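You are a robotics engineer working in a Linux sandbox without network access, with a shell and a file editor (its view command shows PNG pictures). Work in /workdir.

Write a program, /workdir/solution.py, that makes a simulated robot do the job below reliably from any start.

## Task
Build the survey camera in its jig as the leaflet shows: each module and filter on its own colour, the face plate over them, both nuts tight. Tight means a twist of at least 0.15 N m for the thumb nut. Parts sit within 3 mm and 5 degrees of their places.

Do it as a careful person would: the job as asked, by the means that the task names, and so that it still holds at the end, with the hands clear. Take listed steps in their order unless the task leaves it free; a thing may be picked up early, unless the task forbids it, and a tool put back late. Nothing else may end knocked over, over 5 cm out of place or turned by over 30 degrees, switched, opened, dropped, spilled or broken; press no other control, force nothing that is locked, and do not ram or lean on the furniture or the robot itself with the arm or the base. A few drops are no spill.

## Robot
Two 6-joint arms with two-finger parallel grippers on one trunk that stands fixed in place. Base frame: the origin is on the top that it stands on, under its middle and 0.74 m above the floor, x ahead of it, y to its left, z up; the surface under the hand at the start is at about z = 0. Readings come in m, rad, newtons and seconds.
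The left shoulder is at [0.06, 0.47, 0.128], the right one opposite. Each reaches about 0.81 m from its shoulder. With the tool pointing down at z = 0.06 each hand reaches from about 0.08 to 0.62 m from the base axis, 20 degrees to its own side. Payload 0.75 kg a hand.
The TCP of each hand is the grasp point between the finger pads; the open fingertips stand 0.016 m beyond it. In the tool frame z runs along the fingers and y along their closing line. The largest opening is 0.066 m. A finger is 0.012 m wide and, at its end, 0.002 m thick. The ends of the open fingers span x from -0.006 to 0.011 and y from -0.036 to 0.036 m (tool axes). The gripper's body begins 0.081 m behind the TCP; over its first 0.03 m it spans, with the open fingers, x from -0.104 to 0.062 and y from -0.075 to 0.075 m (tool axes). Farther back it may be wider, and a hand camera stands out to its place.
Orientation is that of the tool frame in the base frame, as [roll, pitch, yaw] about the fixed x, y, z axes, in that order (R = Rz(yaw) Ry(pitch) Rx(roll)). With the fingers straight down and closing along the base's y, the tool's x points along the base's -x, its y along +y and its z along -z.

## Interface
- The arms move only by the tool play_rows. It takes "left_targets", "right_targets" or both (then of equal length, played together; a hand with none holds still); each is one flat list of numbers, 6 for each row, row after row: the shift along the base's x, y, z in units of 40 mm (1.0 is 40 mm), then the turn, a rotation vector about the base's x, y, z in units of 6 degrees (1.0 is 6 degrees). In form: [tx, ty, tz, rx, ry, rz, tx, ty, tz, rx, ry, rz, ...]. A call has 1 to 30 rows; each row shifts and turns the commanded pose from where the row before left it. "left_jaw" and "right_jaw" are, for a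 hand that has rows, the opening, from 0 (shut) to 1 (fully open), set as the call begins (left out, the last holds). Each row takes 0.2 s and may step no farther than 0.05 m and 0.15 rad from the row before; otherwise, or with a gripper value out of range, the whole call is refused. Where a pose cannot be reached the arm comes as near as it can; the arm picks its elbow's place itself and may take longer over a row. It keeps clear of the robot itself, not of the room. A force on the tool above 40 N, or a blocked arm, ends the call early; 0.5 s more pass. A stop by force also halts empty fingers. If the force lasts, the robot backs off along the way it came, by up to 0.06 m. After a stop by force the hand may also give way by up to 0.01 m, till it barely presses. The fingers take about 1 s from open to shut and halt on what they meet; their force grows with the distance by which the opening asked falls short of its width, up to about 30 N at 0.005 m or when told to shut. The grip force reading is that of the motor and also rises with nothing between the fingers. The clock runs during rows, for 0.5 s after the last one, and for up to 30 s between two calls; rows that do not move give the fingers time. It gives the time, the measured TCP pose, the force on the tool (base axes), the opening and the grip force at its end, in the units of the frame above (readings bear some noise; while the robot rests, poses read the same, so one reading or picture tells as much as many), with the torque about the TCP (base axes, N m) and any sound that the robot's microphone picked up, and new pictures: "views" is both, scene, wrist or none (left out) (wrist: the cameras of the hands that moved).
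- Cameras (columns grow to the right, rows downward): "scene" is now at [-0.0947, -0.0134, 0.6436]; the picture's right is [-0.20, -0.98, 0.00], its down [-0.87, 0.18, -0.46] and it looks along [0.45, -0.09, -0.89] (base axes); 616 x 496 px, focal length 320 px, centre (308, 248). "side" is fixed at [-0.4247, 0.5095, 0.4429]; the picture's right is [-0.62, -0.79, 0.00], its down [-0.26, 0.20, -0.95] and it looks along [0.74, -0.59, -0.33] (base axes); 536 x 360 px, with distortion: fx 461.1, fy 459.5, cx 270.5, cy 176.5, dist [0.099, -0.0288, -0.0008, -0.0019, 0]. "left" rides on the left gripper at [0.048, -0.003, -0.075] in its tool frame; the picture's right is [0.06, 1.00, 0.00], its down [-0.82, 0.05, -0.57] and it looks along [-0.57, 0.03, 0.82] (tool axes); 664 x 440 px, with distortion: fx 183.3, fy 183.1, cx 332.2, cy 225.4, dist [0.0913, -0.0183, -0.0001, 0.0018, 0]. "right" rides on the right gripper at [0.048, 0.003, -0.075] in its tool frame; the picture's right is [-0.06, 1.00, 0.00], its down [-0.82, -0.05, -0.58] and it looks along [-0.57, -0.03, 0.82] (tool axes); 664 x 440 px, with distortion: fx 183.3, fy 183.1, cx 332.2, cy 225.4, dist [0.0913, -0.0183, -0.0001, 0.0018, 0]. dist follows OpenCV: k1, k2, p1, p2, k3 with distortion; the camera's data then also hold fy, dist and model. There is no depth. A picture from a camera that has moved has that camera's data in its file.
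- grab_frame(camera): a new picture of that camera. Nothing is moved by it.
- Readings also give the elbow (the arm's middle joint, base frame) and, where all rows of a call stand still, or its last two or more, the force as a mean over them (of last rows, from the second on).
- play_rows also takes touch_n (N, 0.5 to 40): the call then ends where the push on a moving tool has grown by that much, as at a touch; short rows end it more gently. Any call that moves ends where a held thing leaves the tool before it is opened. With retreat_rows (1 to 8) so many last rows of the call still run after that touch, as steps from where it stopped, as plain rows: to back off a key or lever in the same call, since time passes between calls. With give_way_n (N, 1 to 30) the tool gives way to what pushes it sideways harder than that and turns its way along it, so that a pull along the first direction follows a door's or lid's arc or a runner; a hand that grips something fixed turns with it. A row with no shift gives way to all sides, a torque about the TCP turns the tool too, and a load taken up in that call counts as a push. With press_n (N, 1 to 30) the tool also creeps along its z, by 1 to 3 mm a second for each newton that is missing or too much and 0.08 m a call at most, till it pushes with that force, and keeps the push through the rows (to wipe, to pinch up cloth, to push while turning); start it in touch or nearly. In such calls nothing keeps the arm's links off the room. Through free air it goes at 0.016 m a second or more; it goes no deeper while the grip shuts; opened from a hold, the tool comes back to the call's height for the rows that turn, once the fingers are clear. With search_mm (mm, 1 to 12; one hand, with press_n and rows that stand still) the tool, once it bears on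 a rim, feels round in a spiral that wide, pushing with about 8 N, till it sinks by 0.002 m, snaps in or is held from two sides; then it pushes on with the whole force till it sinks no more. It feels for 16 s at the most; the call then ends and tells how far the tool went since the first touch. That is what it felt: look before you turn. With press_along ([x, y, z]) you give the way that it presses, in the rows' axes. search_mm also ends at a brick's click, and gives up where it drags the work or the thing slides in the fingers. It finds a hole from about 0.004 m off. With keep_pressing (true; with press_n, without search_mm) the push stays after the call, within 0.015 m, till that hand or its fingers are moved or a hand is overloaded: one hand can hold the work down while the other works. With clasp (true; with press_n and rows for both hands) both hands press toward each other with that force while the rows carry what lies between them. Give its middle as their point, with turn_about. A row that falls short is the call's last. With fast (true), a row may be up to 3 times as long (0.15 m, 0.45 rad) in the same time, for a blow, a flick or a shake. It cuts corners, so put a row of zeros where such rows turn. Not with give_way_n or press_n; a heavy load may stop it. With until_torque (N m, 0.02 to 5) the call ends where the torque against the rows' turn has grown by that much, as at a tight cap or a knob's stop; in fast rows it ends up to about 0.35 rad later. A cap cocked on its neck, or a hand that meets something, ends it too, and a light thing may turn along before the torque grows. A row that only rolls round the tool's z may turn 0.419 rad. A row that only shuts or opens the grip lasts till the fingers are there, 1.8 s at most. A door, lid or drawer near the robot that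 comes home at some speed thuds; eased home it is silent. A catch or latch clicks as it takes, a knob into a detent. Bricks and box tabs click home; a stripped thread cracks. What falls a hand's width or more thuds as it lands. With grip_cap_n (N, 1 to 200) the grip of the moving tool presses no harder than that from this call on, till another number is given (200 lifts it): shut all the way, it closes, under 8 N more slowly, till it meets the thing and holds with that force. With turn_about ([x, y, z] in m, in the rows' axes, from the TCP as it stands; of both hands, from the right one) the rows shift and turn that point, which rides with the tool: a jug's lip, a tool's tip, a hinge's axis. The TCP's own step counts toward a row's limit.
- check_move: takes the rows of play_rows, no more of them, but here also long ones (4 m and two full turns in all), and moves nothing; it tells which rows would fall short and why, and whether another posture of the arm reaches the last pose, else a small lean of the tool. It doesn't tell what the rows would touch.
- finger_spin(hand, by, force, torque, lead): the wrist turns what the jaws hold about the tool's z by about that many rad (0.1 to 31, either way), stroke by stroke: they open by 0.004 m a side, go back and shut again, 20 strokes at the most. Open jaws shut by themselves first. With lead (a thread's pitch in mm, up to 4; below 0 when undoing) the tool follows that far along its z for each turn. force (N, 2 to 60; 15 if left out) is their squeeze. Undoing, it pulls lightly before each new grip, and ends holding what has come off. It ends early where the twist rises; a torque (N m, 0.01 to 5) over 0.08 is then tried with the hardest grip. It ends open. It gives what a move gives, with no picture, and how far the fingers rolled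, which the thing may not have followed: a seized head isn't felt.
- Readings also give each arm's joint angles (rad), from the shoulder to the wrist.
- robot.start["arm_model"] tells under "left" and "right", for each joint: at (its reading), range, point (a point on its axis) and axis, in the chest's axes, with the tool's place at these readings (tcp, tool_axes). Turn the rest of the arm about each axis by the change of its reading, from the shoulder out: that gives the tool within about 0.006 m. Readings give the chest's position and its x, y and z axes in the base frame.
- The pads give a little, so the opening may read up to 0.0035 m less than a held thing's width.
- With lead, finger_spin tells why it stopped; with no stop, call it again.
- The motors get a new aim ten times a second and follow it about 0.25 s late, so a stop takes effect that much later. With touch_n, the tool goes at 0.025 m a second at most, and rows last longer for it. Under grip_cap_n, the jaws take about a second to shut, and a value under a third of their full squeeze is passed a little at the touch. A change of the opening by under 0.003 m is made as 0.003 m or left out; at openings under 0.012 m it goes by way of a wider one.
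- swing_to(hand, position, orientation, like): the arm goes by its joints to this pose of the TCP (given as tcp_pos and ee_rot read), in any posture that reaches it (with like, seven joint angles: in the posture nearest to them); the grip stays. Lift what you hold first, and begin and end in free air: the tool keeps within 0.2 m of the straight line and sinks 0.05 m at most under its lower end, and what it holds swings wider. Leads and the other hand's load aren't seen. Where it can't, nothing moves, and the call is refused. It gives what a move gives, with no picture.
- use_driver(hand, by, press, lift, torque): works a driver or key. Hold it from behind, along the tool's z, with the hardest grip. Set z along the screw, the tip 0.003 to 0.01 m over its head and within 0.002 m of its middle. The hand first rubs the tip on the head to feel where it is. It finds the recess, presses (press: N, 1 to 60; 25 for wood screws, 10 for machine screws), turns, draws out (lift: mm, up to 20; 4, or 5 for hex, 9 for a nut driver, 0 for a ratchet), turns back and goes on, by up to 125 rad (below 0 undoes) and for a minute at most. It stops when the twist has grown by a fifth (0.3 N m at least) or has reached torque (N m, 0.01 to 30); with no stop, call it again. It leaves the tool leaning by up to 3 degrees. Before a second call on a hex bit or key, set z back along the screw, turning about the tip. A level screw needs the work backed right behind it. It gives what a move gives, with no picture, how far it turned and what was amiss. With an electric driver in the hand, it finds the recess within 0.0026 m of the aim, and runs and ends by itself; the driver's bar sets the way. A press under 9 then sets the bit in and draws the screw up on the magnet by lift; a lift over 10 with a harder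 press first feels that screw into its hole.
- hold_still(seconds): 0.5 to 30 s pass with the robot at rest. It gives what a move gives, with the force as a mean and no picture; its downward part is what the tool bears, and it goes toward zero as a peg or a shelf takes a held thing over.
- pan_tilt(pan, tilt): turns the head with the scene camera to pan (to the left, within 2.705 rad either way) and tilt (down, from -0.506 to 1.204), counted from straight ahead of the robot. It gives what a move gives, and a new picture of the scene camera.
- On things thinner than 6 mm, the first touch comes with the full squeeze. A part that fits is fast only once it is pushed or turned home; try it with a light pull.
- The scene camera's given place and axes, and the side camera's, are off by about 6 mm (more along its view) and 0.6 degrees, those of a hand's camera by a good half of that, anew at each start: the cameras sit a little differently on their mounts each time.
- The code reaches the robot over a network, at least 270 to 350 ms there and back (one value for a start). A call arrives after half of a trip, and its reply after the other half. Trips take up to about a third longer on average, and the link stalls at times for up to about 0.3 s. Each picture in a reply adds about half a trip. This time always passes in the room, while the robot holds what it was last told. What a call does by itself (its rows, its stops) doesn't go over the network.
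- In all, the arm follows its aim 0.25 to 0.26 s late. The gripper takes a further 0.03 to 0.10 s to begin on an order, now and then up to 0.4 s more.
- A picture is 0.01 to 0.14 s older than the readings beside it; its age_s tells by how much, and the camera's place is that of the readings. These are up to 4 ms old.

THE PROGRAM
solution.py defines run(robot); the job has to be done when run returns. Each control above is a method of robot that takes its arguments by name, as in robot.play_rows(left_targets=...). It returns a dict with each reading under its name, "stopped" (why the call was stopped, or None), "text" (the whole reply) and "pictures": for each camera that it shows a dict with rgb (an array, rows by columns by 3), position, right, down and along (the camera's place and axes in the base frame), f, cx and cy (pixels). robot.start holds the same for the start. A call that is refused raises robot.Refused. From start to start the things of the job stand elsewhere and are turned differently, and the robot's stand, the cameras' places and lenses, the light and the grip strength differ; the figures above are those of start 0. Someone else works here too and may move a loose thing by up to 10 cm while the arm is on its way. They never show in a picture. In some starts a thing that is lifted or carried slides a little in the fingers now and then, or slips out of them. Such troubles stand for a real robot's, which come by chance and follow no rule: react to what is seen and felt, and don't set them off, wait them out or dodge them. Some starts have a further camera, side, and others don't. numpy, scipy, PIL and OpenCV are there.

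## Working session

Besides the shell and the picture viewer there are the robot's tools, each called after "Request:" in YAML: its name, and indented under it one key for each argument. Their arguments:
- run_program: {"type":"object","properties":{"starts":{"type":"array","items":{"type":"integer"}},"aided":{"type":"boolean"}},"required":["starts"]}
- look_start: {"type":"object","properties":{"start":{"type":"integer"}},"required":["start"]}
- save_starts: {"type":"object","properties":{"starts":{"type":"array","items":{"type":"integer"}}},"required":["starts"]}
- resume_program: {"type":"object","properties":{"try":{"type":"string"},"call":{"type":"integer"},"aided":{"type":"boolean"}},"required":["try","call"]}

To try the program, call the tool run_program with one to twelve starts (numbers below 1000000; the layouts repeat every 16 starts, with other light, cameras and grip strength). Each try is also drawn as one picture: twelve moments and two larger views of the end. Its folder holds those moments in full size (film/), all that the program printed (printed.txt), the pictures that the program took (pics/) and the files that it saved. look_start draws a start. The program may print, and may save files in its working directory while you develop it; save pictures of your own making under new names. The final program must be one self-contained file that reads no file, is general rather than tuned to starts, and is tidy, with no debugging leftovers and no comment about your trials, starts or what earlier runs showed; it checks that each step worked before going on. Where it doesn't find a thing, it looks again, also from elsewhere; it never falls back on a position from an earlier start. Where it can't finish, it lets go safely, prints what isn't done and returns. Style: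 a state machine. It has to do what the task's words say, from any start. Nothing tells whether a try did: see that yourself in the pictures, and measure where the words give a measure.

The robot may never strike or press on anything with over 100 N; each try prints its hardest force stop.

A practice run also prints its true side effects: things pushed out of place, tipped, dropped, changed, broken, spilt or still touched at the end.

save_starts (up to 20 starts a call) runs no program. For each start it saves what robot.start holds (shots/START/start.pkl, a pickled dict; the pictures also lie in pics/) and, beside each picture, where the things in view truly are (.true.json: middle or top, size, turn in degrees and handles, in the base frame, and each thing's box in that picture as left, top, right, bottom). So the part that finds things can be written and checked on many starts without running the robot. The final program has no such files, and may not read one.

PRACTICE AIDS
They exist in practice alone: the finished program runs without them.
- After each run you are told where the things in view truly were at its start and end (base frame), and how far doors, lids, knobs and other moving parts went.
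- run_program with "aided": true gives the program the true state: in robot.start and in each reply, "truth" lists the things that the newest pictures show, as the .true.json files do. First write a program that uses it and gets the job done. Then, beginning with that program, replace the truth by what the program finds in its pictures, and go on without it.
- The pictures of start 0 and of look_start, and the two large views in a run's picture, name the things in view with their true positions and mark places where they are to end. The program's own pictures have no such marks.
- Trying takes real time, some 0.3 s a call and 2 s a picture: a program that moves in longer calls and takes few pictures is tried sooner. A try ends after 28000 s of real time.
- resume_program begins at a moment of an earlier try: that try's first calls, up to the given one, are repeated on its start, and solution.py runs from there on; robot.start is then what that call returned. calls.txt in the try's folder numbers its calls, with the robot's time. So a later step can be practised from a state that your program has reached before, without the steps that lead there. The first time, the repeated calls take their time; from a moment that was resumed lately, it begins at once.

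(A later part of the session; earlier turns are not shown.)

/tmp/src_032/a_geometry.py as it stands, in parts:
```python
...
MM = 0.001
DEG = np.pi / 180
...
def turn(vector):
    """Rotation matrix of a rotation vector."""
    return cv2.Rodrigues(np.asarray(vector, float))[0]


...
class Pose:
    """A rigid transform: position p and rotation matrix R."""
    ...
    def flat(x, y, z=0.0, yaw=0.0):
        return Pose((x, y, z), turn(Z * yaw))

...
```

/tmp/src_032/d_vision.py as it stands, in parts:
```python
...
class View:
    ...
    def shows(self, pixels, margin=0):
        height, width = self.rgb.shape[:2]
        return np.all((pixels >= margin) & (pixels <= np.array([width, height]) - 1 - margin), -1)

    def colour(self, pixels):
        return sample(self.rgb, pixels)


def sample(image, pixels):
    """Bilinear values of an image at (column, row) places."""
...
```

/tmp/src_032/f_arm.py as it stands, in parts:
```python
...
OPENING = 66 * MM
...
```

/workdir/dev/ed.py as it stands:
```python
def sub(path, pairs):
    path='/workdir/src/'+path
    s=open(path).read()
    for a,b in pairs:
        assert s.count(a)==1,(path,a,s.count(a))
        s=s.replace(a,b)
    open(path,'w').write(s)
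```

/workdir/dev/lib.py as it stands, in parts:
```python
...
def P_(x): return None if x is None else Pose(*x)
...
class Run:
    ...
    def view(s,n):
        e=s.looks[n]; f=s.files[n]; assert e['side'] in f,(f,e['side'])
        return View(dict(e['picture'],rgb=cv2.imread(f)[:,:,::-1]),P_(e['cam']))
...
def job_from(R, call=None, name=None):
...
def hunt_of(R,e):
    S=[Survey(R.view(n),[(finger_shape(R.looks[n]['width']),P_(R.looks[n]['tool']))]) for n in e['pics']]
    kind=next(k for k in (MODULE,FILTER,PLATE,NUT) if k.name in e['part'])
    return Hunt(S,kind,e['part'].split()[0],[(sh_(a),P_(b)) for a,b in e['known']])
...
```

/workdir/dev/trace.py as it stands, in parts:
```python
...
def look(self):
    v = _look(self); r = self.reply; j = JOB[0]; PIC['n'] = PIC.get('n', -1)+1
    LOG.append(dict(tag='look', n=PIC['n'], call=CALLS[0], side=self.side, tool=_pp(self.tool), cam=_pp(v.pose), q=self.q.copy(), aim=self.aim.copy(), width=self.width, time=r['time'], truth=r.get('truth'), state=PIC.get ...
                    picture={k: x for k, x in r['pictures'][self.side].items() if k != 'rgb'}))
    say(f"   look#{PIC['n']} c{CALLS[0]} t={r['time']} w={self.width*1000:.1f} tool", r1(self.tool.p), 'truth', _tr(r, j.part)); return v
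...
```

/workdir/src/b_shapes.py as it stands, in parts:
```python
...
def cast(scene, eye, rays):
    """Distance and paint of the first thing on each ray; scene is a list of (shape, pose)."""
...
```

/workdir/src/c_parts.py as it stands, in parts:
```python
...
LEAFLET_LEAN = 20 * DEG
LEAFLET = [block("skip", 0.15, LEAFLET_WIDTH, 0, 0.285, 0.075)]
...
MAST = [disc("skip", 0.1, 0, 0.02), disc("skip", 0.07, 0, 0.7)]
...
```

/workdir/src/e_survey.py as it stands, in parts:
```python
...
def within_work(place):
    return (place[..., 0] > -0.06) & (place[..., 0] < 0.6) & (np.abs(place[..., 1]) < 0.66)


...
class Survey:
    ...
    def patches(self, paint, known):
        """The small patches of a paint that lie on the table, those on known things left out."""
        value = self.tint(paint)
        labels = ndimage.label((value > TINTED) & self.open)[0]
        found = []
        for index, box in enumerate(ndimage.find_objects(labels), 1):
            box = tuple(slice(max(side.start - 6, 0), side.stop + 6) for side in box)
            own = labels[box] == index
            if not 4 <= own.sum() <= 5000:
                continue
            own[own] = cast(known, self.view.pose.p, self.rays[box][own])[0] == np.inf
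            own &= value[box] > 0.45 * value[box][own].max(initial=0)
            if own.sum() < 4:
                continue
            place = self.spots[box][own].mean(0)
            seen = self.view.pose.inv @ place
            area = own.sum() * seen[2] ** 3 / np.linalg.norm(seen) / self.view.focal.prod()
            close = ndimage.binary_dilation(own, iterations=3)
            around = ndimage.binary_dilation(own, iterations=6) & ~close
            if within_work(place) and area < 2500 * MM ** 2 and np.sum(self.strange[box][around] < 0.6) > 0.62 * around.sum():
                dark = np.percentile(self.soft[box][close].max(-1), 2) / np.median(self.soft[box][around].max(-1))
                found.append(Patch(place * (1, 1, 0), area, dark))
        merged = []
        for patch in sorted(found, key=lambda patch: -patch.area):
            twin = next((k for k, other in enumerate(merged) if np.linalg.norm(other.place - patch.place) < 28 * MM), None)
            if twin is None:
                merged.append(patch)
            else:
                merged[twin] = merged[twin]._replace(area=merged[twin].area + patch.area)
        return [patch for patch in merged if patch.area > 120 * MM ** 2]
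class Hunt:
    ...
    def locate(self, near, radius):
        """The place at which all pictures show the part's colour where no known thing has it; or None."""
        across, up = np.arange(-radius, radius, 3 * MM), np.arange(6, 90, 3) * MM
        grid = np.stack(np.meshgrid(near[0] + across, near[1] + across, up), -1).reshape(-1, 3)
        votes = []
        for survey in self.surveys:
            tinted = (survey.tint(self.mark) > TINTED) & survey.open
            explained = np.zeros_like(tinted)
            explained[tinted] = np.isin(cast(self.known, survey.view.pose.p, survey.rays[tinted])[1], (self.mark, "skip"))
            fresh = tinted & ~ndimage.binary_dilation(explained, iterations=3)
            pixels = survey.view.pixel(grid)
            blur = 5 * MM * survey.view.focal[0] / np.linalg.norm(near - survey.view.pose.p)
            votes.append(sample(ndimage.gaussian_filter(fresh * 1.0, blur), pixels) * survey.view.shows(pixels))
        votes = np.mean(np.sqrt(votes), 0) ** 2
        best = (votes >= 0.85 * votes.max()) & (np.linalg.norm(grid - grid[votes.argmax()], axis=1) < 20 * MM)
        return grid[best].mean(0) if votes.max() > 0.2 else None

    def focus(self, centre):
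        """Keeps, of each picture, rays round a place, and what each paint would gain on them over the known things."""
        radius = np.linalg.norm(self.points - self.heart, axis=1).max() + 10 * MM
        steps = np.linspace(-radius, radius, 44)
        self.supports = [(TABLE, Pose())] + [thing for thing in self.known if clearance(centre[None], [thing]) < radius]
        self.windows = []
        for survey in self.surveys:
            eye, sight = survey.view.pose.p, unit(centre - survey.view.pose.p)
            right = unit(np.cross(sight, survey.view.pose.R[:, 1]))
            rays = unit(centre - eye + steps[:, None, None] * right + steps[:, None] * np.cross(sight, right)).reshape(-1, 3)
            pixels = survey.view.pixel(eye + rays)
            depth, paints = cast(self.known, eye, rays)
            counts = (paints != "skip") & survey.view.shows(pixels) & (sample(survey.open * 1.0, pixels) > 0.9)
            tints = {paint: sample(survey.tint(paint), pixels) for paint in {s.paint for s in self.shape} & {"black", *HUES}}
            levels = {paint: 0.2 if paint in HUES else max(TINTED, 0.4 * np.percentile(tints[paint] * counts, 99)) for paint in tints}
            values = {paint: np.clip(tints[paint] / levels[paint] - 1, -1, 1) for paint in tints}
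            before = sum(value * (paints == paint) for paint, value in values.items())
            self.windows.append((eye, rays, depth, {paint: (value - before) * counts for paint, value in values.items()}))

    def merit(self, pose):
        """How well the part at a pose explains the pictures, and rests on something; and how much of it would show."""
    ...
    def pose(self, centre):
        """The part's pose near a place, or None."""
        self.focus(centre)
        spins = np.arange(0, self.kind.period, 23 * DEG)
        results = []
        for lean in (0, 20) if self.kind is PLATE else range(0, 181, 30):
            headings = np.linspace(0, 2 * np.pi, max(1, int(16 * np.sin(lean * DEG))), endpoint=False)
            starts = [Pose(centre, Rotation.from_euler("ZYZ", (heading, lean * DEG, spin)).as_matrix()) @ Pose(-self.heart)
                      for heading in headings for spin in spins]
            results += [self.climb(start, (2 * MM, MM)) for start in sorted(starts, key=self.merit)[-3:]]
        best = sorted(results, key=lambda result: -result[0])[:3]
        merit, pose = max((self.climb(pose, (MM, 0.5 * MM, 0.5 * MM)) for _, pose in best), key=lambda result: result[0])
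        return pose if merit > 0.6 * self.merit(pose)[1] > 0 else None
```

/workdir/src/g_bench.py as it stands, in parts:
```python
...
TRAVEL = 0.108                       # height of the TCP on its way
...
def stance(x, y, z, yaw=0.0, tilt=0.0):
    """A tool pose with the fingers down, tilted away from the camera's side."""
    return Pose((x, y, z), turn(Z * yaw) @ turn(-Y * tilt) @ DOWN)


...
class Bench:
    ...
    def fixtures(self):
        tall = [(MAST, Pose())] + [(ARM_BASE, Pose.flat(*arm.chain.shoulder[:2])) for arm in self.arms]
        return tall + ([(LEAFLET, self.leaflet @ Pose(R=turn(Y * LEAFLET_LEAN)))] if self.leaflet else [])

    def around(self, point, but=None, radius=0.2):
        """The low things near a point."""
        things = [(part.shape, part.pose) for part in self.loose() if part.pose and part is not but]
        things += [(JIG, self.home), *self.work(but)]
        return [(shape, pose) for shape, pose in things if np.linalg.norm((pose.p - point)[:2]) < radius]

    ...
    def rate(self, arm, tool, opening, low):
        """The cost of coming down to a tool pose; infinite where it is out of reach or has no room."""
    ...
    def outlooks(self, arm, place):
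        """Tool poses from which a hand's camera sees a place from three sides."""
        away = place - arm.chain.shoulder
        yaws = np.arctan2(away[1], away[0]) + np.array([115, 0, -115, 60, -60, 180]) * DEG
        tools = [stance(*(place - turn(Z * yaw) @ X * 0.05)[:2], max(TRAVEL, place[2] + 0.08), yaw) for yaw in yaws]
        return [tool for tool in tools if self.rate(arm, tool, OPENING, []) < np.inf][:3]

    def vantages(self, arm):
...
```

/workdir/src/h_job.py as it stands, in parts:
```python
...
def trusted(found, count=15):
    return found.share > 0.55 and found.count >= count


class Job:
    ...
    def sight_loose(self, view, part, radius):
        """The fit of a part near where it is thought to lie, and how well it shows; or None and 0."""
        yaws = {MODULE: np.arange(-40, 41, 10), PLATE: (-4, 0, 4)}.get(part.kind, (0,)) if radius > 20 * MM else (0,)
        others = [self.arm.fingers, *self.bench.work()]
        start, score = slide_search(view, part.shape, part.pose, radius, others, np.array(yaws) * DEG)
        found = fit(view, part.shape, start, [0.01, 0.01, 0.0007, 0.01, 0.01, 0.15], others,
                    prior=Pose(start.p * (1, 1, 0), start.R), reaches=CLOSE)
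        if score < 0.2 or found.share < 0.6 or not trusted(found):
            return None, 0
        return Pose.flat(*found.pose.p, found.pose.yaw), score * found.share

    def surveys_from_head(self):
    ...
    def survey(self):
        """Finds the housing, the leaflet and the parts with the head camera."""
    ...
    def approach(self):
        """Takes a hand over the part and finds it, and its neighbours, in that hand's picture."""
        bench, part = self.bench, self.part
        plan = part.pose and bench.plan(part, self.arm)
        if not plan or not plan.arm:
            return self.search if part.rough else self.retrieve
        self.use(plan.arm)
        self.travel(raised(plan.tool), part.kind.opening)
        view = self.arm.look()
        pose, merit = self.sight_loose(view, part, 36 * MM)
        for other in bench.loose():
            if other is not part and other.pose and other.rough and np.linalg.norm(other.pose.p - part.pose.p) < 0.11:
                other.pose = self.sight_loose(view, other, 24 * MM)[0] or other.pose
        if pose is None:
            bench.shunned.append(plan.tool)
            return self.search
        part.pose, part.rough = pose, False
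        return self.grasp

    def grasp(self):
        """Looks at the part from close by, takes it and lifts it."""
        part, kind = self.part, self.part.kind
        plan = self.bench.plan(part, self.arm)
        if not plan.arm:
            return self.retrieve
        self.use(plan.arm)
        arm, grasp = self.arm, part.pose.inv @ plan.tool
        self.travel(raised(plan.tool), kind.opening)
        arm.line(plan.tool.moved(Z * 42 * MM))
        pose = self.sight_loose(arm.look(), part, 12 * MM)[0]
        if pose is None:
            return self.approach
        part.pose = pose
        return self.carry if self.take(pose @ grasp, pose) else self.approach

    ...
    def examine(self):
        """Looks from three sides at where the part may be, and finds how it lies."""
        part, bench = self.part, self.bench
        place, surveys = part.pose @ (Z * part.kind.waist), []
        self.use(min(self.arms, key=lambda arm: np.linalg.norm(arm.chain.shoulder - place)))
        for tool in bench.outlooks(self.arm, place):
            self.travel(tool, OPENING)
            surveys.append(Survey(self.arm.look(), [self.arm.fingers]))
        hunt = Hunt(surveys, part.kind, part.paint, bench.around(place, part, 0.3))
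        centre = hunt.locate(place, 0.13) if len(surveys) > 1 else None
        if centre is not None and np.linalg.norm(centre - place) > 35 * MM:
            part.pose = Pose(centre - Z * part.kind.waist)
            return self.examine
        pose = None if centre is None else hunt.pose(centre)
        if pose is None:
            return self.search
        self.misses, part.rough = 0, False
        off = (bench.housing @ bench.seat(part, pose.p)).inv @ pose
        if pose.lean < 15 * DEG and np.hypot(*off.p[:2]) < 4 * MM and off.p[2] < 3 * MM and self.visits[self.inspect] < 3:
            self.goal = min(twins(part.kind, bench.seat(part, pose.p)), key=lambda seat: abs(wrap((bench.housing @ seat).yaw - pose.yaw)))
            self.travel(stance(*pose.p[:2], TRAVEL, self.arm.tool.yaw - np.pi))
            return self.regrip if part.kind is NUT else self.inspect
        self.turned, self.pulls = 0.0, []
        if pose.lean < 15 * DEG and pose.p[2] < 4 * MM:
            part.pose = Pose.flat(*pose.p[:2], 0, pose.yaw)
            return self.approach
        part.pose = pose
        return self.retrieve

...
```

```bash
cd /workdir && cat dev/lib.py dev/trace.py dev/x_drop2.py dev/ed.py; cat dev/rec.sh; cat dev/t5.py; cat dev/t6.py; ls runs | tail -20
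```

```text
import glob, pickle, sys, os
for f in sorted(glob.glob('/workdir/src/[a-z]_*.py')): exec(compile(open(f).read(), f, 'exec'))
np.set_printoptions(precision=4, suppress=True, linewidth=200)
from mont import mont
def load(run): return pickle.load(open(f'/workdir/runs/{run}/log.pkl','rb'))
def overlay(view, items, others=(), half=None, size=500, centre=None):
    px=[];ok=[]
    for shape,pose in items:
        e=visible_edges(view,shape,pose,others)
        if len(e.points)==0: continue
        s,f=find_edges(view,e,pose,1.5); p=view.pixel(pose@e.points); px.append(p); ok.append(f&(np.linalg.norm(s-p,axis=1)<.7))
    px=np.vstack(px) if px else np.array([[330,200.]]);ok=np.concatenate(ok) if ok else [False]
    c=(px.min(0)+px.max(0))/2 if centre is None else np.array(centre); half=half or (px.max(0)-px.min(0)).max()/2+10; s=size/(2*half)
    M=np.array([[s,0,size/2-s*c[0]],[0,s,size/2-s*c[1]]])
    im=cv2.warpAffine((255*(view.rgb[:,:,::-1]/255)**.75).astype(np.uint8),M,(size,size),flags=cv2.INTER_CUBIC)
    for p,o in zip(px,ok): cv2.circle(im,tuple(np.round(M@[*p,1]).astype(int).tolist()),1,(0,255,255) if o else (0,0,255),-1)
    return im
import json
def layout(n):
    out=[]
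    srcs=[json.load(open(f))['things'] for f in glob.glob(f'/workdir/shots/{n%16}/pics/*.true.json')]
    for d in glob.glob(f'/workdir/runs/0[12][90]_start{32+n%16}'): srcs+=[r.get('truth') or [] for r in load(os.path.basename(d))]
    for T in srcs:
        for t in T:
            if not any(o['name']==t['name'] and np.linalg.norm(np.array(o['centre'])-t['centre'])<.02 for o in out): out.append(t)
    return out
def P_(x): return None if x is None else Pose(*x)
def sh_(s): return [Solid(*x) for x in s]
class Run:
    def __init__(s,name):
        s.dir=glob.glob(f'/workdir/runs/{name}*')[0]; s.L=pickle.load(open(s.dir+'/log.pkl','rb'))
        s.looks=[e for e in s.L if e['tag']=='look']; s.fits=[e for e in s.L if e['tag']=='fit']
        s.files=sorted((f for f in glob.glob(s.dir+'/pics/*.png') if ('left' in f or 'right' in f) and not os.path.basename(f).startswith('000_')),key=lambda f:int(os.path.basename(f).split('_')[0]))
    def view(s,n):
        e=s.looks[n]; f=s.files[n]; assert e['side'] in f,(f,e['side'])
        return View(dict(e['picture'],rgb=cv2.imread(f)[:,:,::-1]),P_(e['cam']))
    def args(s,f): return s.view(f['pic']),sh_(f['shape']),P_(f['pose']),f['spread'],[(sh_(a),P_(b)) for a,b in f['others']],P_(f['prior'])
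    def show(s,f,**k):
        v,shape,pose,spread,others,prior=s.args(f); return overlay(v,[(shape,P_(f['found']))],others,**k)
def kind_of(shape): return NUT if shape[0][-1]=='gold' else {4:FILTER,6:MODULE,9:PLATE}.get(len(shape))
def fresh(shape):
    k=kind_of(shape); return k.shape(shape[0][-1]) if k else sh_(shape)
def job_from(R, call=None, name=None):
    st=[e for e in R.L if e['tag']=='state' and (e['call']==call if call else e['name']==name)]; s=st[-1 if call else 0]['snap']
    pic=dict(rgb=np.zeros((2,2,3)),f=1,cx=0,cy=0,right=X,down=Y,along=Z,position=(0,0,0))
    class Rb: start=dict(R.L[0]['start'],pictures=dict(left=pic,right=pic))
    j=Job(Rb); b=j.bench
    for a,t in zip(j.arms,s['arms']): a.aim,a.q,a.chain.errors,a.given_mount=t['aim'],t['q'],t['errors'],P_(t['mount'])
    j.arm=j.arms[s['arm']]; j.part=None if s['part'] is None else b.parts[s['part']]; j.held,j.goal=P_(s['held']),P_(s['goal'])
    b.home,b.housing,b.frames,b.leaflet=P_(s['home']),P_(s['housing']),s['frames'],P_(s['leaflet'])
    b.bare=[e['bare'] for e in R.L if e['tag']=='bare'][-1]
    for p,(pose,rough,place) in zip(b.parts,s['parts']): p.pose,p.rough,p.place=P_(pose),rough,P_(place)
    return j
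def hunt_of(R,e):
    S=[Survey(R.view(n),[(finger_shape(R.looks[n]['width']),P_(R.looks[n]['tool']))]) for n in e['pics']]
    kind=next(k for k in (MODULE,FILTER,PLATE,NUT) if k.name in e['part'])
    return Hunt(S,kind,e['part'].split()[0],[(sh_(a),P_(b)) for a,b in e['known']])
def crop(v,c,r,size=200):
    p=v.pixel(np.array(c)); half=183*r/np.linalg.norm(v.pose.p-c); s=size/2/half
    M=np.array([[s,0,size/2-s*p[0]],[0,s,size/2-s*p[1]]])
    return cv2.warpAffine((255*(v.rgb[:,:,::-1]/255)**.75).astype(np.uint8),M,(size,size),flags=cv2.INTER_CUBIC)


# ---- development tracing (not part of the final program)
import pickle, inspect as _inspect, time as _time, traceback as _tb
np.set_printoptions(precision=3, suppress=True, linewidth=200)
LOG = []; JOB = [None]; PIC = {}
def say(*a): print(*a, file=open('say.txt', 'a'))
def r1(x, k=1000): return np.round(np.asarray(x)*k, 1)
def _tr(reply, part):
    if not part or not reply.get('truth'): return ''
    name = part.kind.name if part.kind in (PLATE, NUT) else str(part)
    return [(r1(t['centre']).astype(int).tolist(), t.get('yaw'), t.get('tilt')) for t in reply['truth'] if t['name'] == name]
def _pp(p): return None if p is None else (p.p.copy(), p.R.copy())
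def _sc(others): return [([tuple(s) for s in sh], _pp(p)) for sh, p in others]
_fit, _slide, _play, _look, _settle = fit, slide_search, Arm.play, Arm.look, Arm.settle
def _name(shape): return 'fingers' if isinstance(shape, Edges) else ({4: 'filter', 6: 'module', 9: 'plate', 13: 'housing'}[len(shape)] if shape[0].paint != 'gold' else 'nut')+':'+shape[0].paint[:3]
def fit(view, shape, pose, spread, others=(), prior=None, **k):
    f = _fit(view, shape, pose, spread, others, prior, **k); who = _inspect.stack()[1].function
    say(f'     fit {who} {_name(shape)} {f.share:.2f} {f.count} d', r1(pose.twist_to(f.pose)), 'at', r1(f.pose.p), 'lean', round(f.pose.lean/DEG, 1))
    if not isinstance(shape, Edges): LOG.append(dict(tag='fit', who=who, pic=PIC.get('n'), shape=[tuple(s) for s in shape], pose=_pp(pose), spread=spread, others=_sc(others), prior=_pp(prior), k=k, found=_pp(f.pose), share=f.share, count=f.count))
    return f
def slide_search(view, shape, pose, radius, *a, **k):
    p, s = _slide(view, shape, pose, radius, *a, **k); say(f'     slide {_name(shape)} {s:.2f}', r1(pose.twist_to(p))[[0, 1, 2, 5]]); return p, s
def play(self, aims, jaw=None, **o):
    try: _play(self, aims, jaw, **o)
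    finally:
        r = self.reply; h = self.side; who = [f.function for f in _inspect.stack()[1:4]]
        if r['stopped'] or 'grip' in who or 'roll' in who or [x for x in r['text'].split('\n') if x and not x.startswith(('left_', 'right_', 'left joints', 'right joints', 'chest', 'head', 'time'))]:
            say(f"   {who[0]} t={r['time']} w={r[h+'_grip_width']*1000:.1f} g={r[h+'_grip_force']} tz={r[h+'_torque'][2]} q5={self.q[5]:.3f} lag5={(self.aim-self.q)[5]*1000:.0f}", r['stopped'] or '',
                [x for x in r['text'].split('\n') if not x.startswith(('left_', 'right_', 'left joints', 'right joints', 'chest', 'head', 'time', 'stopped')) and x] or '')
def look(self):
    v = _look(self); r = self.reply; j = JOB[0]; PIC['n'] = PIC.get('n', -1)+1
    LOG.append(dict(tag='look', n=PIC['n'], call=CALLS[0], side=self.side, tool=_pp(self.tool), cam=_pp(v.pose), q=self.q.copy(), aim=self.aim.copy(), width=self.width, time=r['time'], truth=r.get('truth'), state=PIC.get('state'), part=str(j.part), held=_pp(j.held),
                    picture={k: x for k, x in r['pictures'][self.side].items() if k != 'rgb'}))
    say(f"   look#{PIC['n']} c{CALLS[0]} t={r['time']} w={self.width*1000:.1f} tool", r1(self.tool.p), 'truth', _tr(r, j.part)); return v
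Arm.play, Arm.look = play, look
_offset = Job.offset
def offset(self):
    o = _offset(self)
    if PIC.get('said') != PIC['n']: say('     offset', r1(o.p), 'lean', round(o.lean/DEG, 1), 'held', r1(self.held.p))
    PIC['said'] = PIC['n']; return o
Job.offset = offset
def _wrap(name):
    f = getattr(Job, name)
    def g(self):
        PIC['state'] = name
        say(f'{name.upper()} {self.part} {self.arm.side} c{CALLS[0]} t={self.arm.reply["time"]} cpu={_time.process_time():.0f}', self.trouble); self.trouble = self.trouble if name == 'give_up' else ''
        LOG.append(dict(tag='state', name=name, call=CALLS[0], snap=_snap(self)))
        if name == 'calibrate': LOG.append(dict(tag='bare', bare=self.bench.bare))
        if name in ('choose', 'give_up'): pickle.dump(LOG, open('log.pkl', 'wb'))
        return f(self)
    g.__name__ = name; setattr(Job, name, g)
def _snap(j):
    b = j.bench
    return dict(arms=[dict(aim=a.aim.copy(), q=a.q.copy(), errors=a.chain.errors.copy(), fs=a.friction.state.copy(), fp=a.friction.spread.copy(), mount=_pp(a.given_mount)) for a in j.arms], arm=j.arms.index(j.arm), part=j.part and b.parts.index(j.part), held=_pp(j.held), goal=_pp(j.goal), turned=j.turned, pulls=list(j.pulls),
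                home=_pp(b.home), housing=_pp(b.housing), frames=b.frames, leaflet=_pp(b.leaflet), parts=[(_pp(p.pose), p.rough, _pp(p.place)) for p in b.parts])
for _n, _f in list(vars(Job).items()):
    if _n in 'begin survey calibrate choose approach search grasp carry put_down seat inspect start_thread regrip screw tighten recover finish give_up examine retrieve'.split(): _wrap(_n)
_hpose, _hloc, _rescue = Hunt.pose, Hunt.locate, Bench.rescue
def hpose(self, centre):
    p = _hpose(self, centre)
    say('     hunt', None if p is None else (r1(p @ (Z*self.points[:, 2].max()/2)), 'lean', round(p.lean/DEG), 'clear', r1(clearance(p @ self.points, self.supports)), np.round(self.merit(p))))
    LOG.append(dict(tag='hunt', pics=list(range(PIC['n']-len(self.surveys)+1, PIC['n']+1)), part=str(JOB[0].part), known=_sc(self.known), centre=centre, found=_pp(p))); return p
def hloc(self, near, radius):
    c = _hloc(self, near, radius); say('     locate', r1(near), None if c is None else r1(c))
    LOG.append(dict(tag='locate', pics=list(range(PIC['n']-len(self.surveys)+1, PIC['n']+1)), part=str(JOB[0].part), known=_sc(self.known), near=near, centre=c)); return c
def rescue(self, part):
    p = _rescue(self, part); say('     rescue', round(p.cost, 1), p.arm and (p.arm.side, r1(p.tool.p), 'tilt', round(np.arccos(-p.tool.R[2, 2])/DEG), 'to axis', round(np.arccos(-p.tool.R[:, 2] @ part.pose.R[:, 2])/DEG))); return p
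Hunt.pose, Hunt.locate, Bench.rescue = hpose, hloc, rescue
CALLS = [0]
class _Robot:
    def __init__(self, r): self.r = r; self.start = r.start; self.Refused = r.Refused
    def __getattr__(self, n):
        def call(**k):
            out = getattr(self.r, n)(**k); CALLS[0] += 1
            if n == 'pan_tilt': LOG.append(dict(tag='scene', call=CALLS[0], truth=out.get('truth'), picture={k: x for k, x in out['pictures']['scene'].items() if k != 'rgb'}))
            return out
        return call
def run(robot):
    try:
        JOB[0] = Job(_Robot(robot)); LOG.append(dict(tag='start', start={k: v for k, v in robot.start.items() if k != 'pictures'})); JOB[0].run(JOB[0].begin)
    except Exception: say(_tb.format_exc()); raise
    finally:
        if JOB[0]: print('visits to trouble states:', dict(Counter(e['name'] for e in LOG if e['tag'] == 'state' and e['name'] in ('search', 'put_down', 'recover', 'retrieve'))))
        pickle.dump(LOG, open('log.pkl', 'wb'))

import random
_carry, DROPPED = Job.carry, []
def carry(self):
    arm, bench, part = self.arm, self.bench, self.part
    if part in DROPPED or random.random() > CHANCE.get(part.kind.name, 1): return _carry(self)
    DROPPED.append(part)
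    best = bench.best_stance(arm, part, bench.housing @ bench.seat(part), self.held.inv, True)
    path = best.tool and bench.route(arm, raised(best.tool), np.zeros((0, 3))) or [arm.q]
    k = min(len(path) - 1, int(random.random() * len(path)))
    if k: arm.follow(path[:k])
    say('  DROP at', k, 'of', len(path), r1(arm.tool.p))
    arm.follow(path[k:k + 1], arm.width + 4 * MM)
    arm.grip(0)
    raise Halted('dropped')
carry.__name__ = 'carry'
Job.carry = carry
CHANCE = {}
def sub(path, pairs):
    path='/workdir/src/'+path
    s=open(path).read()
    for a,b in pairs:
        assert s.count(a)==1,(path,a,s.count(a))
        s=s.replace(a,b)
    open(path,'w').write(s)
#!/bin/bash
# condensed story of recoveries
awk '/DROP|^RETRIEVE|rescue|hunt|locate|^RECOVER|^GIVE_UP|^PUT_DOWN/ {print prev_look; prev_look=""; print} /^EXAMINE/{ex=1} /^(APPROACH|RETRIEVE|INSPECT|REGRIP|SEARCH)/{ex=0} /look#/ && ex {prev_look=$0}' /workdir/runs/$1*/say.txt | grep -v '^$' | sed -E 's/ cpu=[0-9]+//; s/ w=[0-9.]+ tool \[[^]]*\]//; s/array//g; s/ +/ /g' | cut -c1-170 | grep -v "RECOVER.*dropped"
from lib import *
ims=[]
for name,tag,r in (('035_start90','hunt',.04),('035_start89','hunt',.04),('035_start87','locate',.2)):
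    R=Run(name); E=[e for e in R.L if e['tag']==tag]; e=E[-1]
    H=hunt_of(R,e); c=e['centre'] if e['centre'] is not None else e['near']
    ims+=[crop(s.view,c,r,330) for s in H.surveys]; ims+=[ims[0]*0]*(3-len(H.surveys))
    print(name,e['part'],c,[s.table for s in H.surveys],[float(sample(s.tint(H.mark),s.view.pixel(c))) for s in H.surveys])
mont(ims,'/workdir/view/a.png',3)
from lib import *
R=Run('035_start88'); j=job_from(R,name='give_up'); b=j.bench
E=[e for e in R.L if e['tag']=='scene']; F=sorted((f for f in glob.glob(R.dir+'/pics/*scene.png') if not os.path.basename(f).startswith('000_')),key=lambda f:int(os.path.basename(f).split('_')[0]))
print(len(E),len(F)); ims=[]
for e,f in list(zip(E,F))[-4:]:
    v=View(dict(e['picture'],rgb=cv2.imread(f)[:,:,::-1])); s=Survey(v)
    b.take_stock(s); print([(str(p),None if p.pose is None else p.pose.p.round(3)) for p in b.loose() if p.paint=='red'], s.patches('red',[]), b.leaflet.p)
    ims.append(crop(v,np.array([.502,-.011,.01]),.25,330))
mont(ims,'/workdir/view/a.png',4)
032_start67
032_start68
032_start69
032_start70
032_start79
032_start80
032_start81
032_start82
033_start83
033_start84
033_start85
033_start86
034_start87
034_start88
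034_start89
034_start90
035_start87
035_start88
035_start89
035_start90
```

View /workdir/view/a.png

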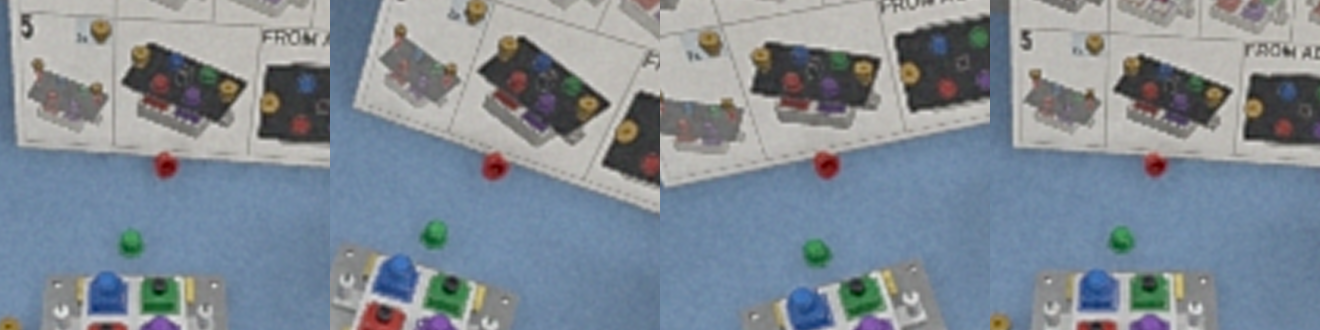

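```bash
cd /workdir/dev && ls && python t5.py && cat t3.py
```

```text
ba.pkl
ba.py
ba0.txt
ba1.txt
ba_prep.py
base.py
cams1.pkl
common.py
d1.py
e1.py
e10.py
e11.py
e12.py
e2.py
e3.py
e4.py
e5.py
e6.py
e7.py
e7lib.py
e8.py
e9.py
ed.py
ev1.py
ev2.py
fr.py
fr2.py
fr3.py
k1.py
k2.npz
k2.py
k3.py
k4.pkl
k4.py
k5.py
k6.py
k7.py
k8.py
kin.py
lib.py
logwrap.py
m1.py
m2.py
mont.py
n1.py
n2.py
n3.py
nuts.py
pl.py
plot.py
rec.sh
revive.py
slips.py
src_032_backup
summ.py
sv.py
t.py
t1.py
t2.py
t3.py
t4.py
t5.py
t6.py
trace.py
vis.py
x1.py
x_drop.py
x_drop2.py
x_jump.py
x_nut1.py
x_nut2.py
x_nuts_only.py
x_trim.py
035_start90 blue lens filter [0.1192 0.1194 0.007 ] [array([103.9579, 132.1967, 161.3159], dtype=float32), array([104.0076, 132.7612, 161.5376], dtype=float32), array([110.5309, 137.9938, 166.9633], dtype=float32)] [0.4845154861439661, 0.5086089608628737, 0.3959125790025027]
035_start89 blue lens filter [0.1371 0.1647 0.0081] [array([ 75.3592, 107.6783, 147.7148], dtype=float32), array([ 81.9117, 118.0074, 160.4261], dtype=float32), array([ 78.7278, 109.5474, 148.2074], dtype=float32)] [0.49891710527118116, 0.40751304795380827, 0.2371525764587604]
035_start87 black face plate [0.2434 0.0162 0.0654] [array([136.7972, 174.3153, 212.7285], dtype=float32), array([141.4408, 178.4753, 218.3658], dtype=float32), array([129.6449, 163.6078, 200.1055], dtype=float32)] [-0.1, -0.1, 0.009344996055814658]
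from lib import *
import time
cases=pickle.load(open('/tmp/toppled.pkl','rb'))
groups={}
for name,n,t in cases: groups.setdefault((name,t['name'],tuple(t['centre'][:2])),[]).append((n,t))
ims=[]
for (name,what,c),G in groups.items():
    if len(G)<2: continue
    R=Run(name); kind=next(k for k in (MODULE,FILTER,NUT) if k.name in what); paint='gold' if kind is NUT else what.split()[0]
    ns=[n for n,t in G if R.looks[n]['tool'][0][2]>.095][:3]; t=G[0][1]
    if len(ns)<2: continue
    t0=time.time()
    S=[Survey(R.view(n),[(finger_shape(R.looks[n]['width']),P_(R.looks[n]['tool']))]) for n in ns]
    snap=[e for e in R.L if e['tag']=='state' and e['call']<=R.looks[ns[0]]['call']][-1]['snap']
    known=[(JIG,P_(snap['home'])),(housing_shape(snap['frames']),P_(snap['housing']))]
    kinds=[(k,cc) for k in (MODULE,FILTER) for cc in COLOURS]+[(PLATE,'black'),(NUT,'gold'),(NUT,'gold')]
    for (k,cc),(pose,rough,place) in zip(kinds,snap['parts']):
        if place: known.append((k.shape(cc),P_(snap['housing'])@P_(place)))
    H=Hunt(S,kind,paint,known); ce=H.locate(np.array(t['centre']),.04); t1=time.time()
    p=H.pose(ce) if ce is not None else None
    print(name,what,ns,t['tilt'],'found',None if p is None else (round(p.lean/DEG),np.round((p@(Z*H.points[:,2].max()/2)-t['centre'])*1000,1),np.round(H.merit(p))),f'{t1-t0:.1f} {time.time()-t1:.1f}s')
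    if p is not None: ims+=[overlay(s.view,[(H.shape,p)],size=160) for s in S]
while len(ims)%10: ims.append(ims[0]*0)
cv2.imwrite('/workdir/view/top.png',np.vstack([np.hstack(ims[i:i+10]) for i in range(0,len(ims),10)]))
```

View /workdir/view/a.png

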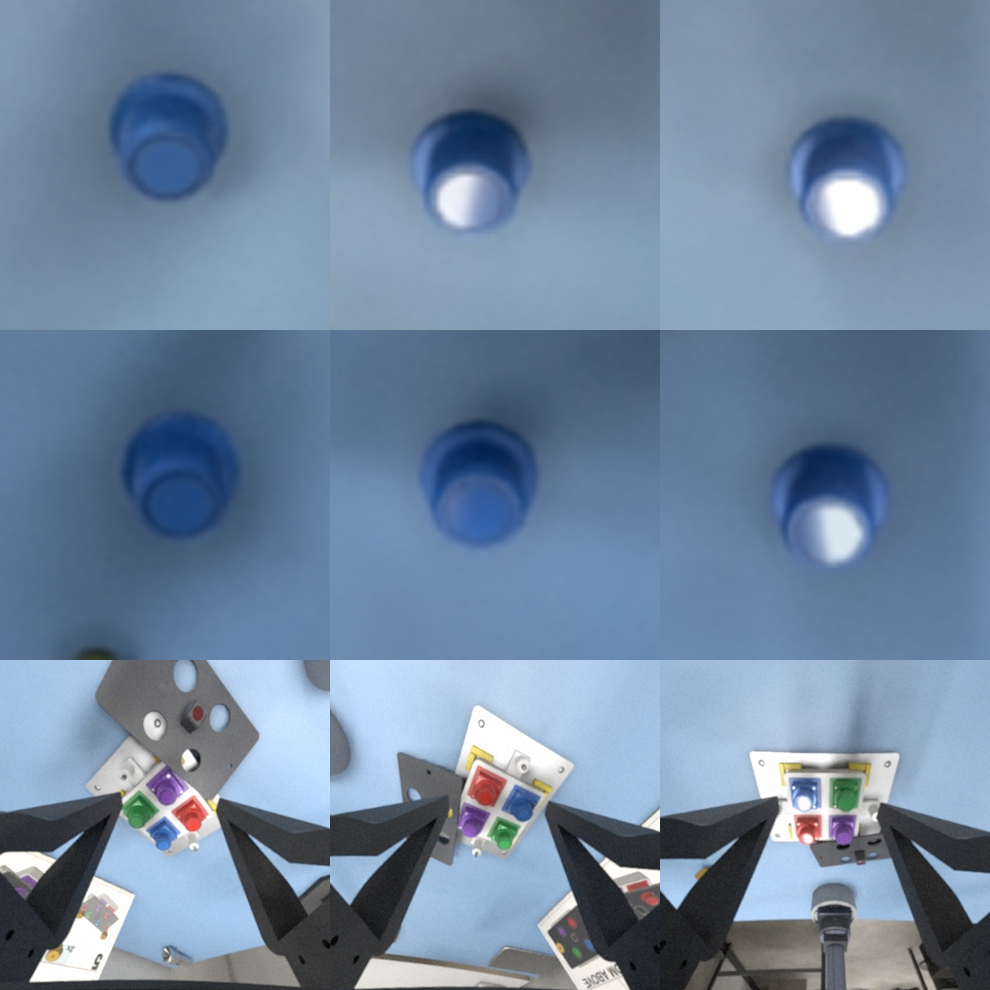

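```bash
cd /workdir/dev && cat > /tmp/p1.py <<'EOF'
import sys; sys.path.insert(0,'/workdir/dev')
from ed import sub
sub('e_survey.py',[
("""            around = ndimage.binary_dilation(own, iterations=6) & ~close
            if within_work(place) and area < 2500 * MM ** 2 and np.sum(self.strange[box][around] < 0.6) > 0.62 * around.sum():
""","""            around = ndimage.binary_dilation(own, iterations=6) & ~close
            free = self.strange[box][around][cast(known, self.view.pose.p, self.rays[box][around])[0] == np.inf]
            if within_work(place) and area < 2500 * MM ** 2 and np.sum(free < 0.6) > max(0.62 * len(free), 0.35 * around.sum()):
"""),
("""        return grid[best].mean(0) if votes.max() > 0.2 else None""","""        return grid[best].mean(0) if votes.max() > 0.06 else None"""),
('''        """The place at which all pictures show the part's colour where no known thing has it; or None."""''',
 '''        """The place at which the pictures show most of the part's colour where no known thing has it; or None."""'''),
("""            counts = (paints != "skip") & survey.view.shows(pixels) & (sample(survey.open * 1.0, pixels) > 0.9)
""","""            light = survey.view.colour(pixels).sum(-1)
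            glare = (paints == "") & (light > 1.3 * np.median(light))
            counts = (paints != "skip") & ~glare & survey.view.shows(pixels) & (sample(survey.open * 1.0, pixels) > 0.9)
"""),
("merit > 0.6 * self.merit(pose)[1] > 0","merit > 0.5 * self.merit(pose)[1] > 0"),
])
sub('g_bench.py',[
("""        yaws = np.arctan2(away[1], away[0]) + np.array([115, 0, -115, 60, -60, 180]) * DEG
        tools = [stance(*(place - turn(Z * yaw) @ X * 0.05)[:2], max(TRAVEL, place[2] + 0.08), yaw) for yaw in yaws]
        return [tool for tool in tools if self.rate(arm, tool, OPENING, []) < np.inf][:3]
""","""        found = []
        for yaw in np.arctan2(away[1], away[0]) + np.array([115, 0, -115, 60, -60, 180]) * DEG:
            tools = (stance(*(place - turn(Z * yaw) @ X * back)[:2], max(TRAVEL, place[2] + 0.08), yaw) for back in (0.05, 0.09, 0.13))
            found += itertools.islice((tool for tool in tools if self.rate(arm, tool, OPENING, []) < np.inf), 1)
        return found[:3]
"""),
])
sub('h_job.py',[
("bench.around(place, part, 0.3))","bench.around(place, part, 0.3) + bench.fixtures())"),
("""        if centre is not None and np.linalg.norm(centre - place) > 35 * MM:
            part.pose = Pose(centre - Z * part.kind.waist)
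            return self.examine
        pose = None if centre is None else hunt.pose(centre)
        if pose is None:
            return self.search
""","""        if centre is None:
            return self.search
        if np.linalg.norm(centre - place) > 35 * MM:
            part.pose = Pose(centre - Z * part.kind.waist)
            return self.examine
        pose = hunt.pose(centre)
        if pose is None:
            part.pose = Pose.flat(*centre[:2], 0, part.pose.yaw)
            return self.approach
"""),
("""        pose, merit = self.sight_loose(view, part, 36 * MM)
""","""        pose = self.sight_loose(view, part, 36 * MM)
"""),
("self.sight_loose(view, other, 24 * MM)[0] or","self.sight_loose(view, other, 24 * MM) or"),
("self.sight_loose(arm.look(), part, 12 * MM)[0]","self.sight_loose(arm.look(), part, 12 * MM)"),
('''        """The fit of a part near where it is thought to lie, and how well it shows; or None and 0."""''','''        """The pose of a part that stands upright near where it is thought to be; or None."""'''),
("""        if score < 0.2 or found.share < 0.6 or not trusted(found):
            return None, 0
        return Pose.flat(*found.pose.p, found.pose.yaw), score * found.share
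""","""        return Pose.flat(*found.pose.p, found.pose.yaw) if score > 0.2 and found.share > 0.6 and trusted(found) else None
"""),
])
EOF
python /tmp/p1.py && cat > t7.py <<'EOF'
from lib import *
import time
for name in sys.argv[1:]:
    R=Run(name)
    for e in R.L:
        if e['tag'] not in ('hunt','locate'): continue
        j=job_from(R,name='choose') if False else None
        snap=[x for x in R.L if x['tag']=='state'][-1]['snap']
        H=hunt_of(R,e)
        H.known=H.known+[(MAST,Pose()),(LEAFLET,P_(snap['leaflet'])@Pose(R=turn(Y*LEAFLET_LEAN)))]
        T=[t for t in (R.looks[e['pics'][-1]]['truth'] or []) if t['name'] in e['part']] if e['pics'] else []
        tt=[(np.round(np.array(t['centre'])*1000).astype(int).tolist(),t.get('tilt')) for t in T]
        if e['tag']=='locate':
            if len(H.surveys)<2: continue
            c=H.locate(e['near'],.13)
            if (c is None)!=(e['centre'] is None) or (c is not None and np.linalg.norm(c-e['centre'])>.003): print(name,e['part'],'locate',e['centre'],'->',c,tt)
        else:
            p=H.pose(e['centre']); o=P_(e['found'])
            f=lambda p: None if p is None else (np.round(p@(Z*H.points[:,2].max()/2)*1000).astype(int).tolist(),round(p.lean/DEG),round(H.merit(p)[0]/H.merit(p)[1],2))
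            print(name,e['part'],f(o),'->',f(p),tt,flush=True)
EOF
(python t7.py 035_start87 035_start88 > /tmp/o1.txt 2>&1 & python t7.py 035_start89 035_start90 > /tmp/o2.txt 2>&1; wait); cat /tmp/o1.txt /tmp/o2.txt; python t6.py
```

```text
035_start87 blue camera module ([349, 266, 18], 0, np.float64(0.8)) -> ([349, 266, 18], 0, np.float64(0.8)) [([345, 268, 20], 0)]
035_start87 red camera module ([285, 94, 27], 4, np.float64(0.86)) -> ([285, 94, 27], 4, np.float64(0.86)) [([281, 97, 28], 0)]
035_start87 red camera module ([226, 165, 20], 5, np.float64(0.73)) -> ([226, 165, 20], 5, np.float64(0.73)) [([222, 167, 20], 0)]
035_start87 purple camera module ([266, 131, 19], 2, np.float64(0.84)) -> ([266, 131, 19], 0, np.float64(0.84)) [([262, 134, 20], 0)]
035_start87 green camera module ([364, 22, 19], 90, np.float64(0.88)) -> ([364, 22, 19], 90, np.float64(0.88)) [([358, 24, 21], 90)]
035_start87 green camera module ([366, 1, 14], 89, np.float64(0.9)) -> ([366, 1, 14], 89, np.float64(0.9)) [([360, 3, 15], 90)]
035_start87 green camera module ([161, -121, 20], 0, np.float64(0.79)) -> ([160, -121, 20], 0, np.float64(0.79)) [([155, -118, 20], 0)]
035_start87 blue lens filter ([279, -89, 8], 177, np.float64(0.98)) -> ([279, -89, 8], 177, np.float64(0.98)) [([274, -85, 9], 180)]
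035_start87 blue lens filter ([328, -117, 12], 106, np.float64(0.97)) -> ([328, -117, 12], 106, np.float64(0.97)) [([322, -115, 13], 105)]
035_start87 blue lens filter ([333, -125, 9], 3, np.float64(0.96)) -> ([333, -124, 9], 5, np.float64(0.97)) [([327, -122, 9], 0)]
035_start87 purple lens filter ([286, -130, 13], 105, np.float64(0.88)) -> ([286, -130, 13], 105, np.float64(0.88)) [([281, -127, 13], 105)]
035_start87 purple lens filter ([288, -164, 9], 3, np.float64(0.93)) -> ([288, -164, 9], 3, np.float64(0.93)) [([283, -161, 9], 0)]
035_start87 green lens filter ([243, -119, 9], 175, np.float64(0.94)) -> ([243, -119, 9], 175, np.float64(0.94)) [([237, -116, 9], 180)]
035_start87 green lens filter ([215, -123, 12], 104, np.float64(0.82)) -> ([215, -123, 12], 104, np.float64(0.82)) [([210, -120, 13], 105)]
035_start87 green lens filter ([212, -135, 8], 0, np.float64(0.9)) -> ([212, -135, 8], 0, np.float64(0.9)) [([207, -133, 9], 0)]
035_start87 red lens filter ([348, 145, 8], 1, np.float64(0.96)) -> ([348, 145, 8], 1, np.float64(0.96)) [([344, 146, 9], 0)]
035_start87 black face plate locate None -> [ 0.1596 -0.0472  0.0765] [([153, -40, 28], 21)]
035_start87 black face plate locate None -> [ 0.1503 -0.0425  0.0166] [([153, -40, 28], 21)]
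035_start88 green camera module ([307, 249, 20], 2, np.float64(0.84)) -> ([307, 249, 20], 2, np.float64(0.84)) [([309, 248, 20], 0)]
035_start88 green camera module ([391, 228, 19], 0, np.float64(0.84)) -> ([391, 228, 19], 0, np.float64(0.84)) [([393, 225, 20], 0)]
035_start88 purple camera module ([181, 107, 19], 0, np.float64(0.85)) -> ([181, 107, 20], 2, np.float64(0.86)) [([181, 108, 20], 0)]
035_start88 blue camera module ([404, 126, 14], 89, np.float64(0.97)) -> ([404, 126, 14], 89, np.float64(0.97)) [([405, 123, 15], 90)]
035_start88 blue camera module ([406, 119, 19], 0, np.float64(0.86)) -> ([406, 119, 19], 0, np.float64(0.86)) [([406, 116, 20], 0)]
035_start88 red camera module ([255, 47, 50], 6, np.float64(0.85)) -> ([255, 47, 50], 6, np.float64(0.85)) [([254, 48, 49], 0)]
035_start88 red camera module ([181, -16, 21], 5, np.float64(0.86)) -> ([181, -16, 21], 5, np.float64(0.86)) [([180, -15, 20], 0)]
035_start88 purple lens filter ([193, -149, 10], 0, np.float64(0.97)) -> ([193, -149, 10], 0, np.float64(0.97)) [([189, -149, 9], 0)]
035_start88 blue lens filter ([448, -27, 10], 4, np.float64(0.97)) -> ([448, -27, 10], 4, np.float64(0.97)) [([446, -31, 11], 7)]
035_start88 red lens filter locate None -> [0.2621 0.0468 0.0378] [([502, -11, 13], 105)]
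035_start88 red lens filter locate None -> [0.2624 0.0469 0.0385] [([502, -11, 13], 105)]
035_start89 purple camera module ([359, 219, 21], 7, np.float64(0.77)) -> ([359, 219, 21], 7, np.float64(0.77)) [([365, 207, 20], 0)]
035_start89 green camera module ([324, 233, 15], 93, np.float64(0.81)) -> ([324, 233, 15], 93, np.float64(0.81)) [([331, 221, 15], 90)]
035_start89 green camera module ([272, 239, 21], 5, np.float64(0.64)) -> ([272, 239, 21], 5, np.float64(0.64)) [([278, 227, 20], 0)]
035_start89 green camera module ([272, 238, 20], 8, np.float64(0.64)) -> ([272, 238, 20], 8, np.float64(0.64)) [([277, 227, 20], 0)]
035_start89 green camera module ([271, 239, 20], 4, np.float64(0.64)) -> ([271, 239, 20], 4, np.float64(0.64)) [([277, 227, 20], 0)]
035_start89 red camera module ([347, 199, 16], 92, np.float64(0.82)) -> ([347, 200, 17], 93, np.float64(0.8)) [([353, 188, 15], 90)]
035_start89 red camera module ([332, 279, 16], 91, np.float64(0.77)) -> ([332, 279, 17], 92, np.float64(0.77)) [([337, 267, 15], 90)]
035_start89 red camera module ([273, 285, 22], 7, np.float64(0.63)) -> ([273, 284, 21], 7, np.float64(0.67)) [([278, 272, 20], 0)]
035_start89 blue camera module ([324, 76, 48], 0, np.float64(0.77)) -> ([324, 76, 48], 0, np.float64(0.77)) [([331, 63, 49], 0)]
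035_start89 blue camera module ([407, 60, 18], 0, np.float64(0.91)) -> ([406, 60, 19], 0, np.float64(0.91)) [([413, 47, 20], 0)]
035_start89 blue lens filter ([178, 162, 12], 105, np.float64(0.87)) -> ([178, 162, 12], 105, np.float64(0.87)) [([185, 149, 12], 104)]
035_start89 blue lens filter ([187, 165, 12], 103, np.float64(0.89)) -> ([187, 166, 12], 104, np.float64(0.88)) [([194, 152, 13], 105)]
035_start89 blue lens filter ([133, 165, 9], 4, np.float64(0.89)) -> ([133, 165, 9], 3, np.float64(0.89)) [([139, 152, 9], 0)]
035_start89 red lens filter locate None -> [0.167  0.0691 0.081 ] [([57, 73, 9], 0)]
035_start89 red lens filter locate None -> [0.1573 0.0709 0.0764] [([57, 73, 9], 0)]
035_start90 purple camera module ([444, 521, 22], 7, np.float64(0.88)) -> ([444, 521, 21], 3, np.float64(0.87)) [([433, 514, 20], 0)]
035_start90 purple camera module ([398, 207, 16], 92, np.float64(0.91)) -> ([398, 207, 16], 92, np.float64(0.91)) [([388, 199, 15], 90)]
035_start90 purple camera module ([405, 213, 20], 5, np.float64(0.88)) -> ([405, 213, 20], 2, np.float64(0.88)) [([395, 206, 20], 0)]
035_start90 blue camera module ([311, 261, 20], 1, np.float64(0.91)) -> ([311, 261, 20], 1, np.float64(0.91)) [([301, 253, 20], 0)]
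035_start90 green camera module ([415, 104, 15], 94, np.float64(0.88)) -> ([415, 104, 15], 94, np.float64(0.88)) [([404, 97, 15], 90)]
035_start90 green camera module ([422, 75, 19], 3, np.float64(0.86)) -> ([422, 75, 19], 3, np.float64(0.86)) [([411, 68, 20], 0)]
035_start90 red camera module ([421, 117, 15], 91, np.float64(0.94)) -> ([421, 117, 15], 91, np.float64(0.94)) [([411, 110, 15], 90)]
035_start90 red camera module ([419, 79, 20], 3, np.float64(0.83)) -> ([419, 79, 20], 3, np.float64(0.83)) [([409, 71, 20], 0)]
035_start90 blue lens filter None -> ([114, 116, 8], 0, np.float64(0.71)) [([104, 108, 9], 0)]
035_start90 blue lens filter locate None -> [0.1685 0.1333 0.0863] [([104, 108, 9], 0)]
035_start90 blue lens filter None -> ([114, 116, 9], 5, np.float64(0.78)) [([104, 108, 9], 0)]
035_start90 blue lens filter None -> ([114, 116, 9], 5, np.float64(0.73)) [([104, 108, 9], 0)]
035_start90 blue lens filter locate None -> [0.1685 0.1327 0.0858] [([104, 108, 9], 0)]
035_start90 blue lens filter None -> ([114, 115, 9], 5, np.float64(0.77)) [([104, 108, 9], 0)]
19 19
[('red lens filter', array([ 0.499, -0.012,  0.   ]))] [] [ 0.516 -0.051  0.   ]
[('red lens filter', array([ 0.499, -0.012,  0.   ]))] [] [ 0.516 -0.051  0.   ]
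[('red lens filter', array([ 0.499, -0.012,  0.   ]))] [] [ 0.516 -0.051  0.   ]
[('red lens filter', array([ 0.499, -0.012,  0.   ]))] [] [ 0.516 -0.051  0.   ]
```

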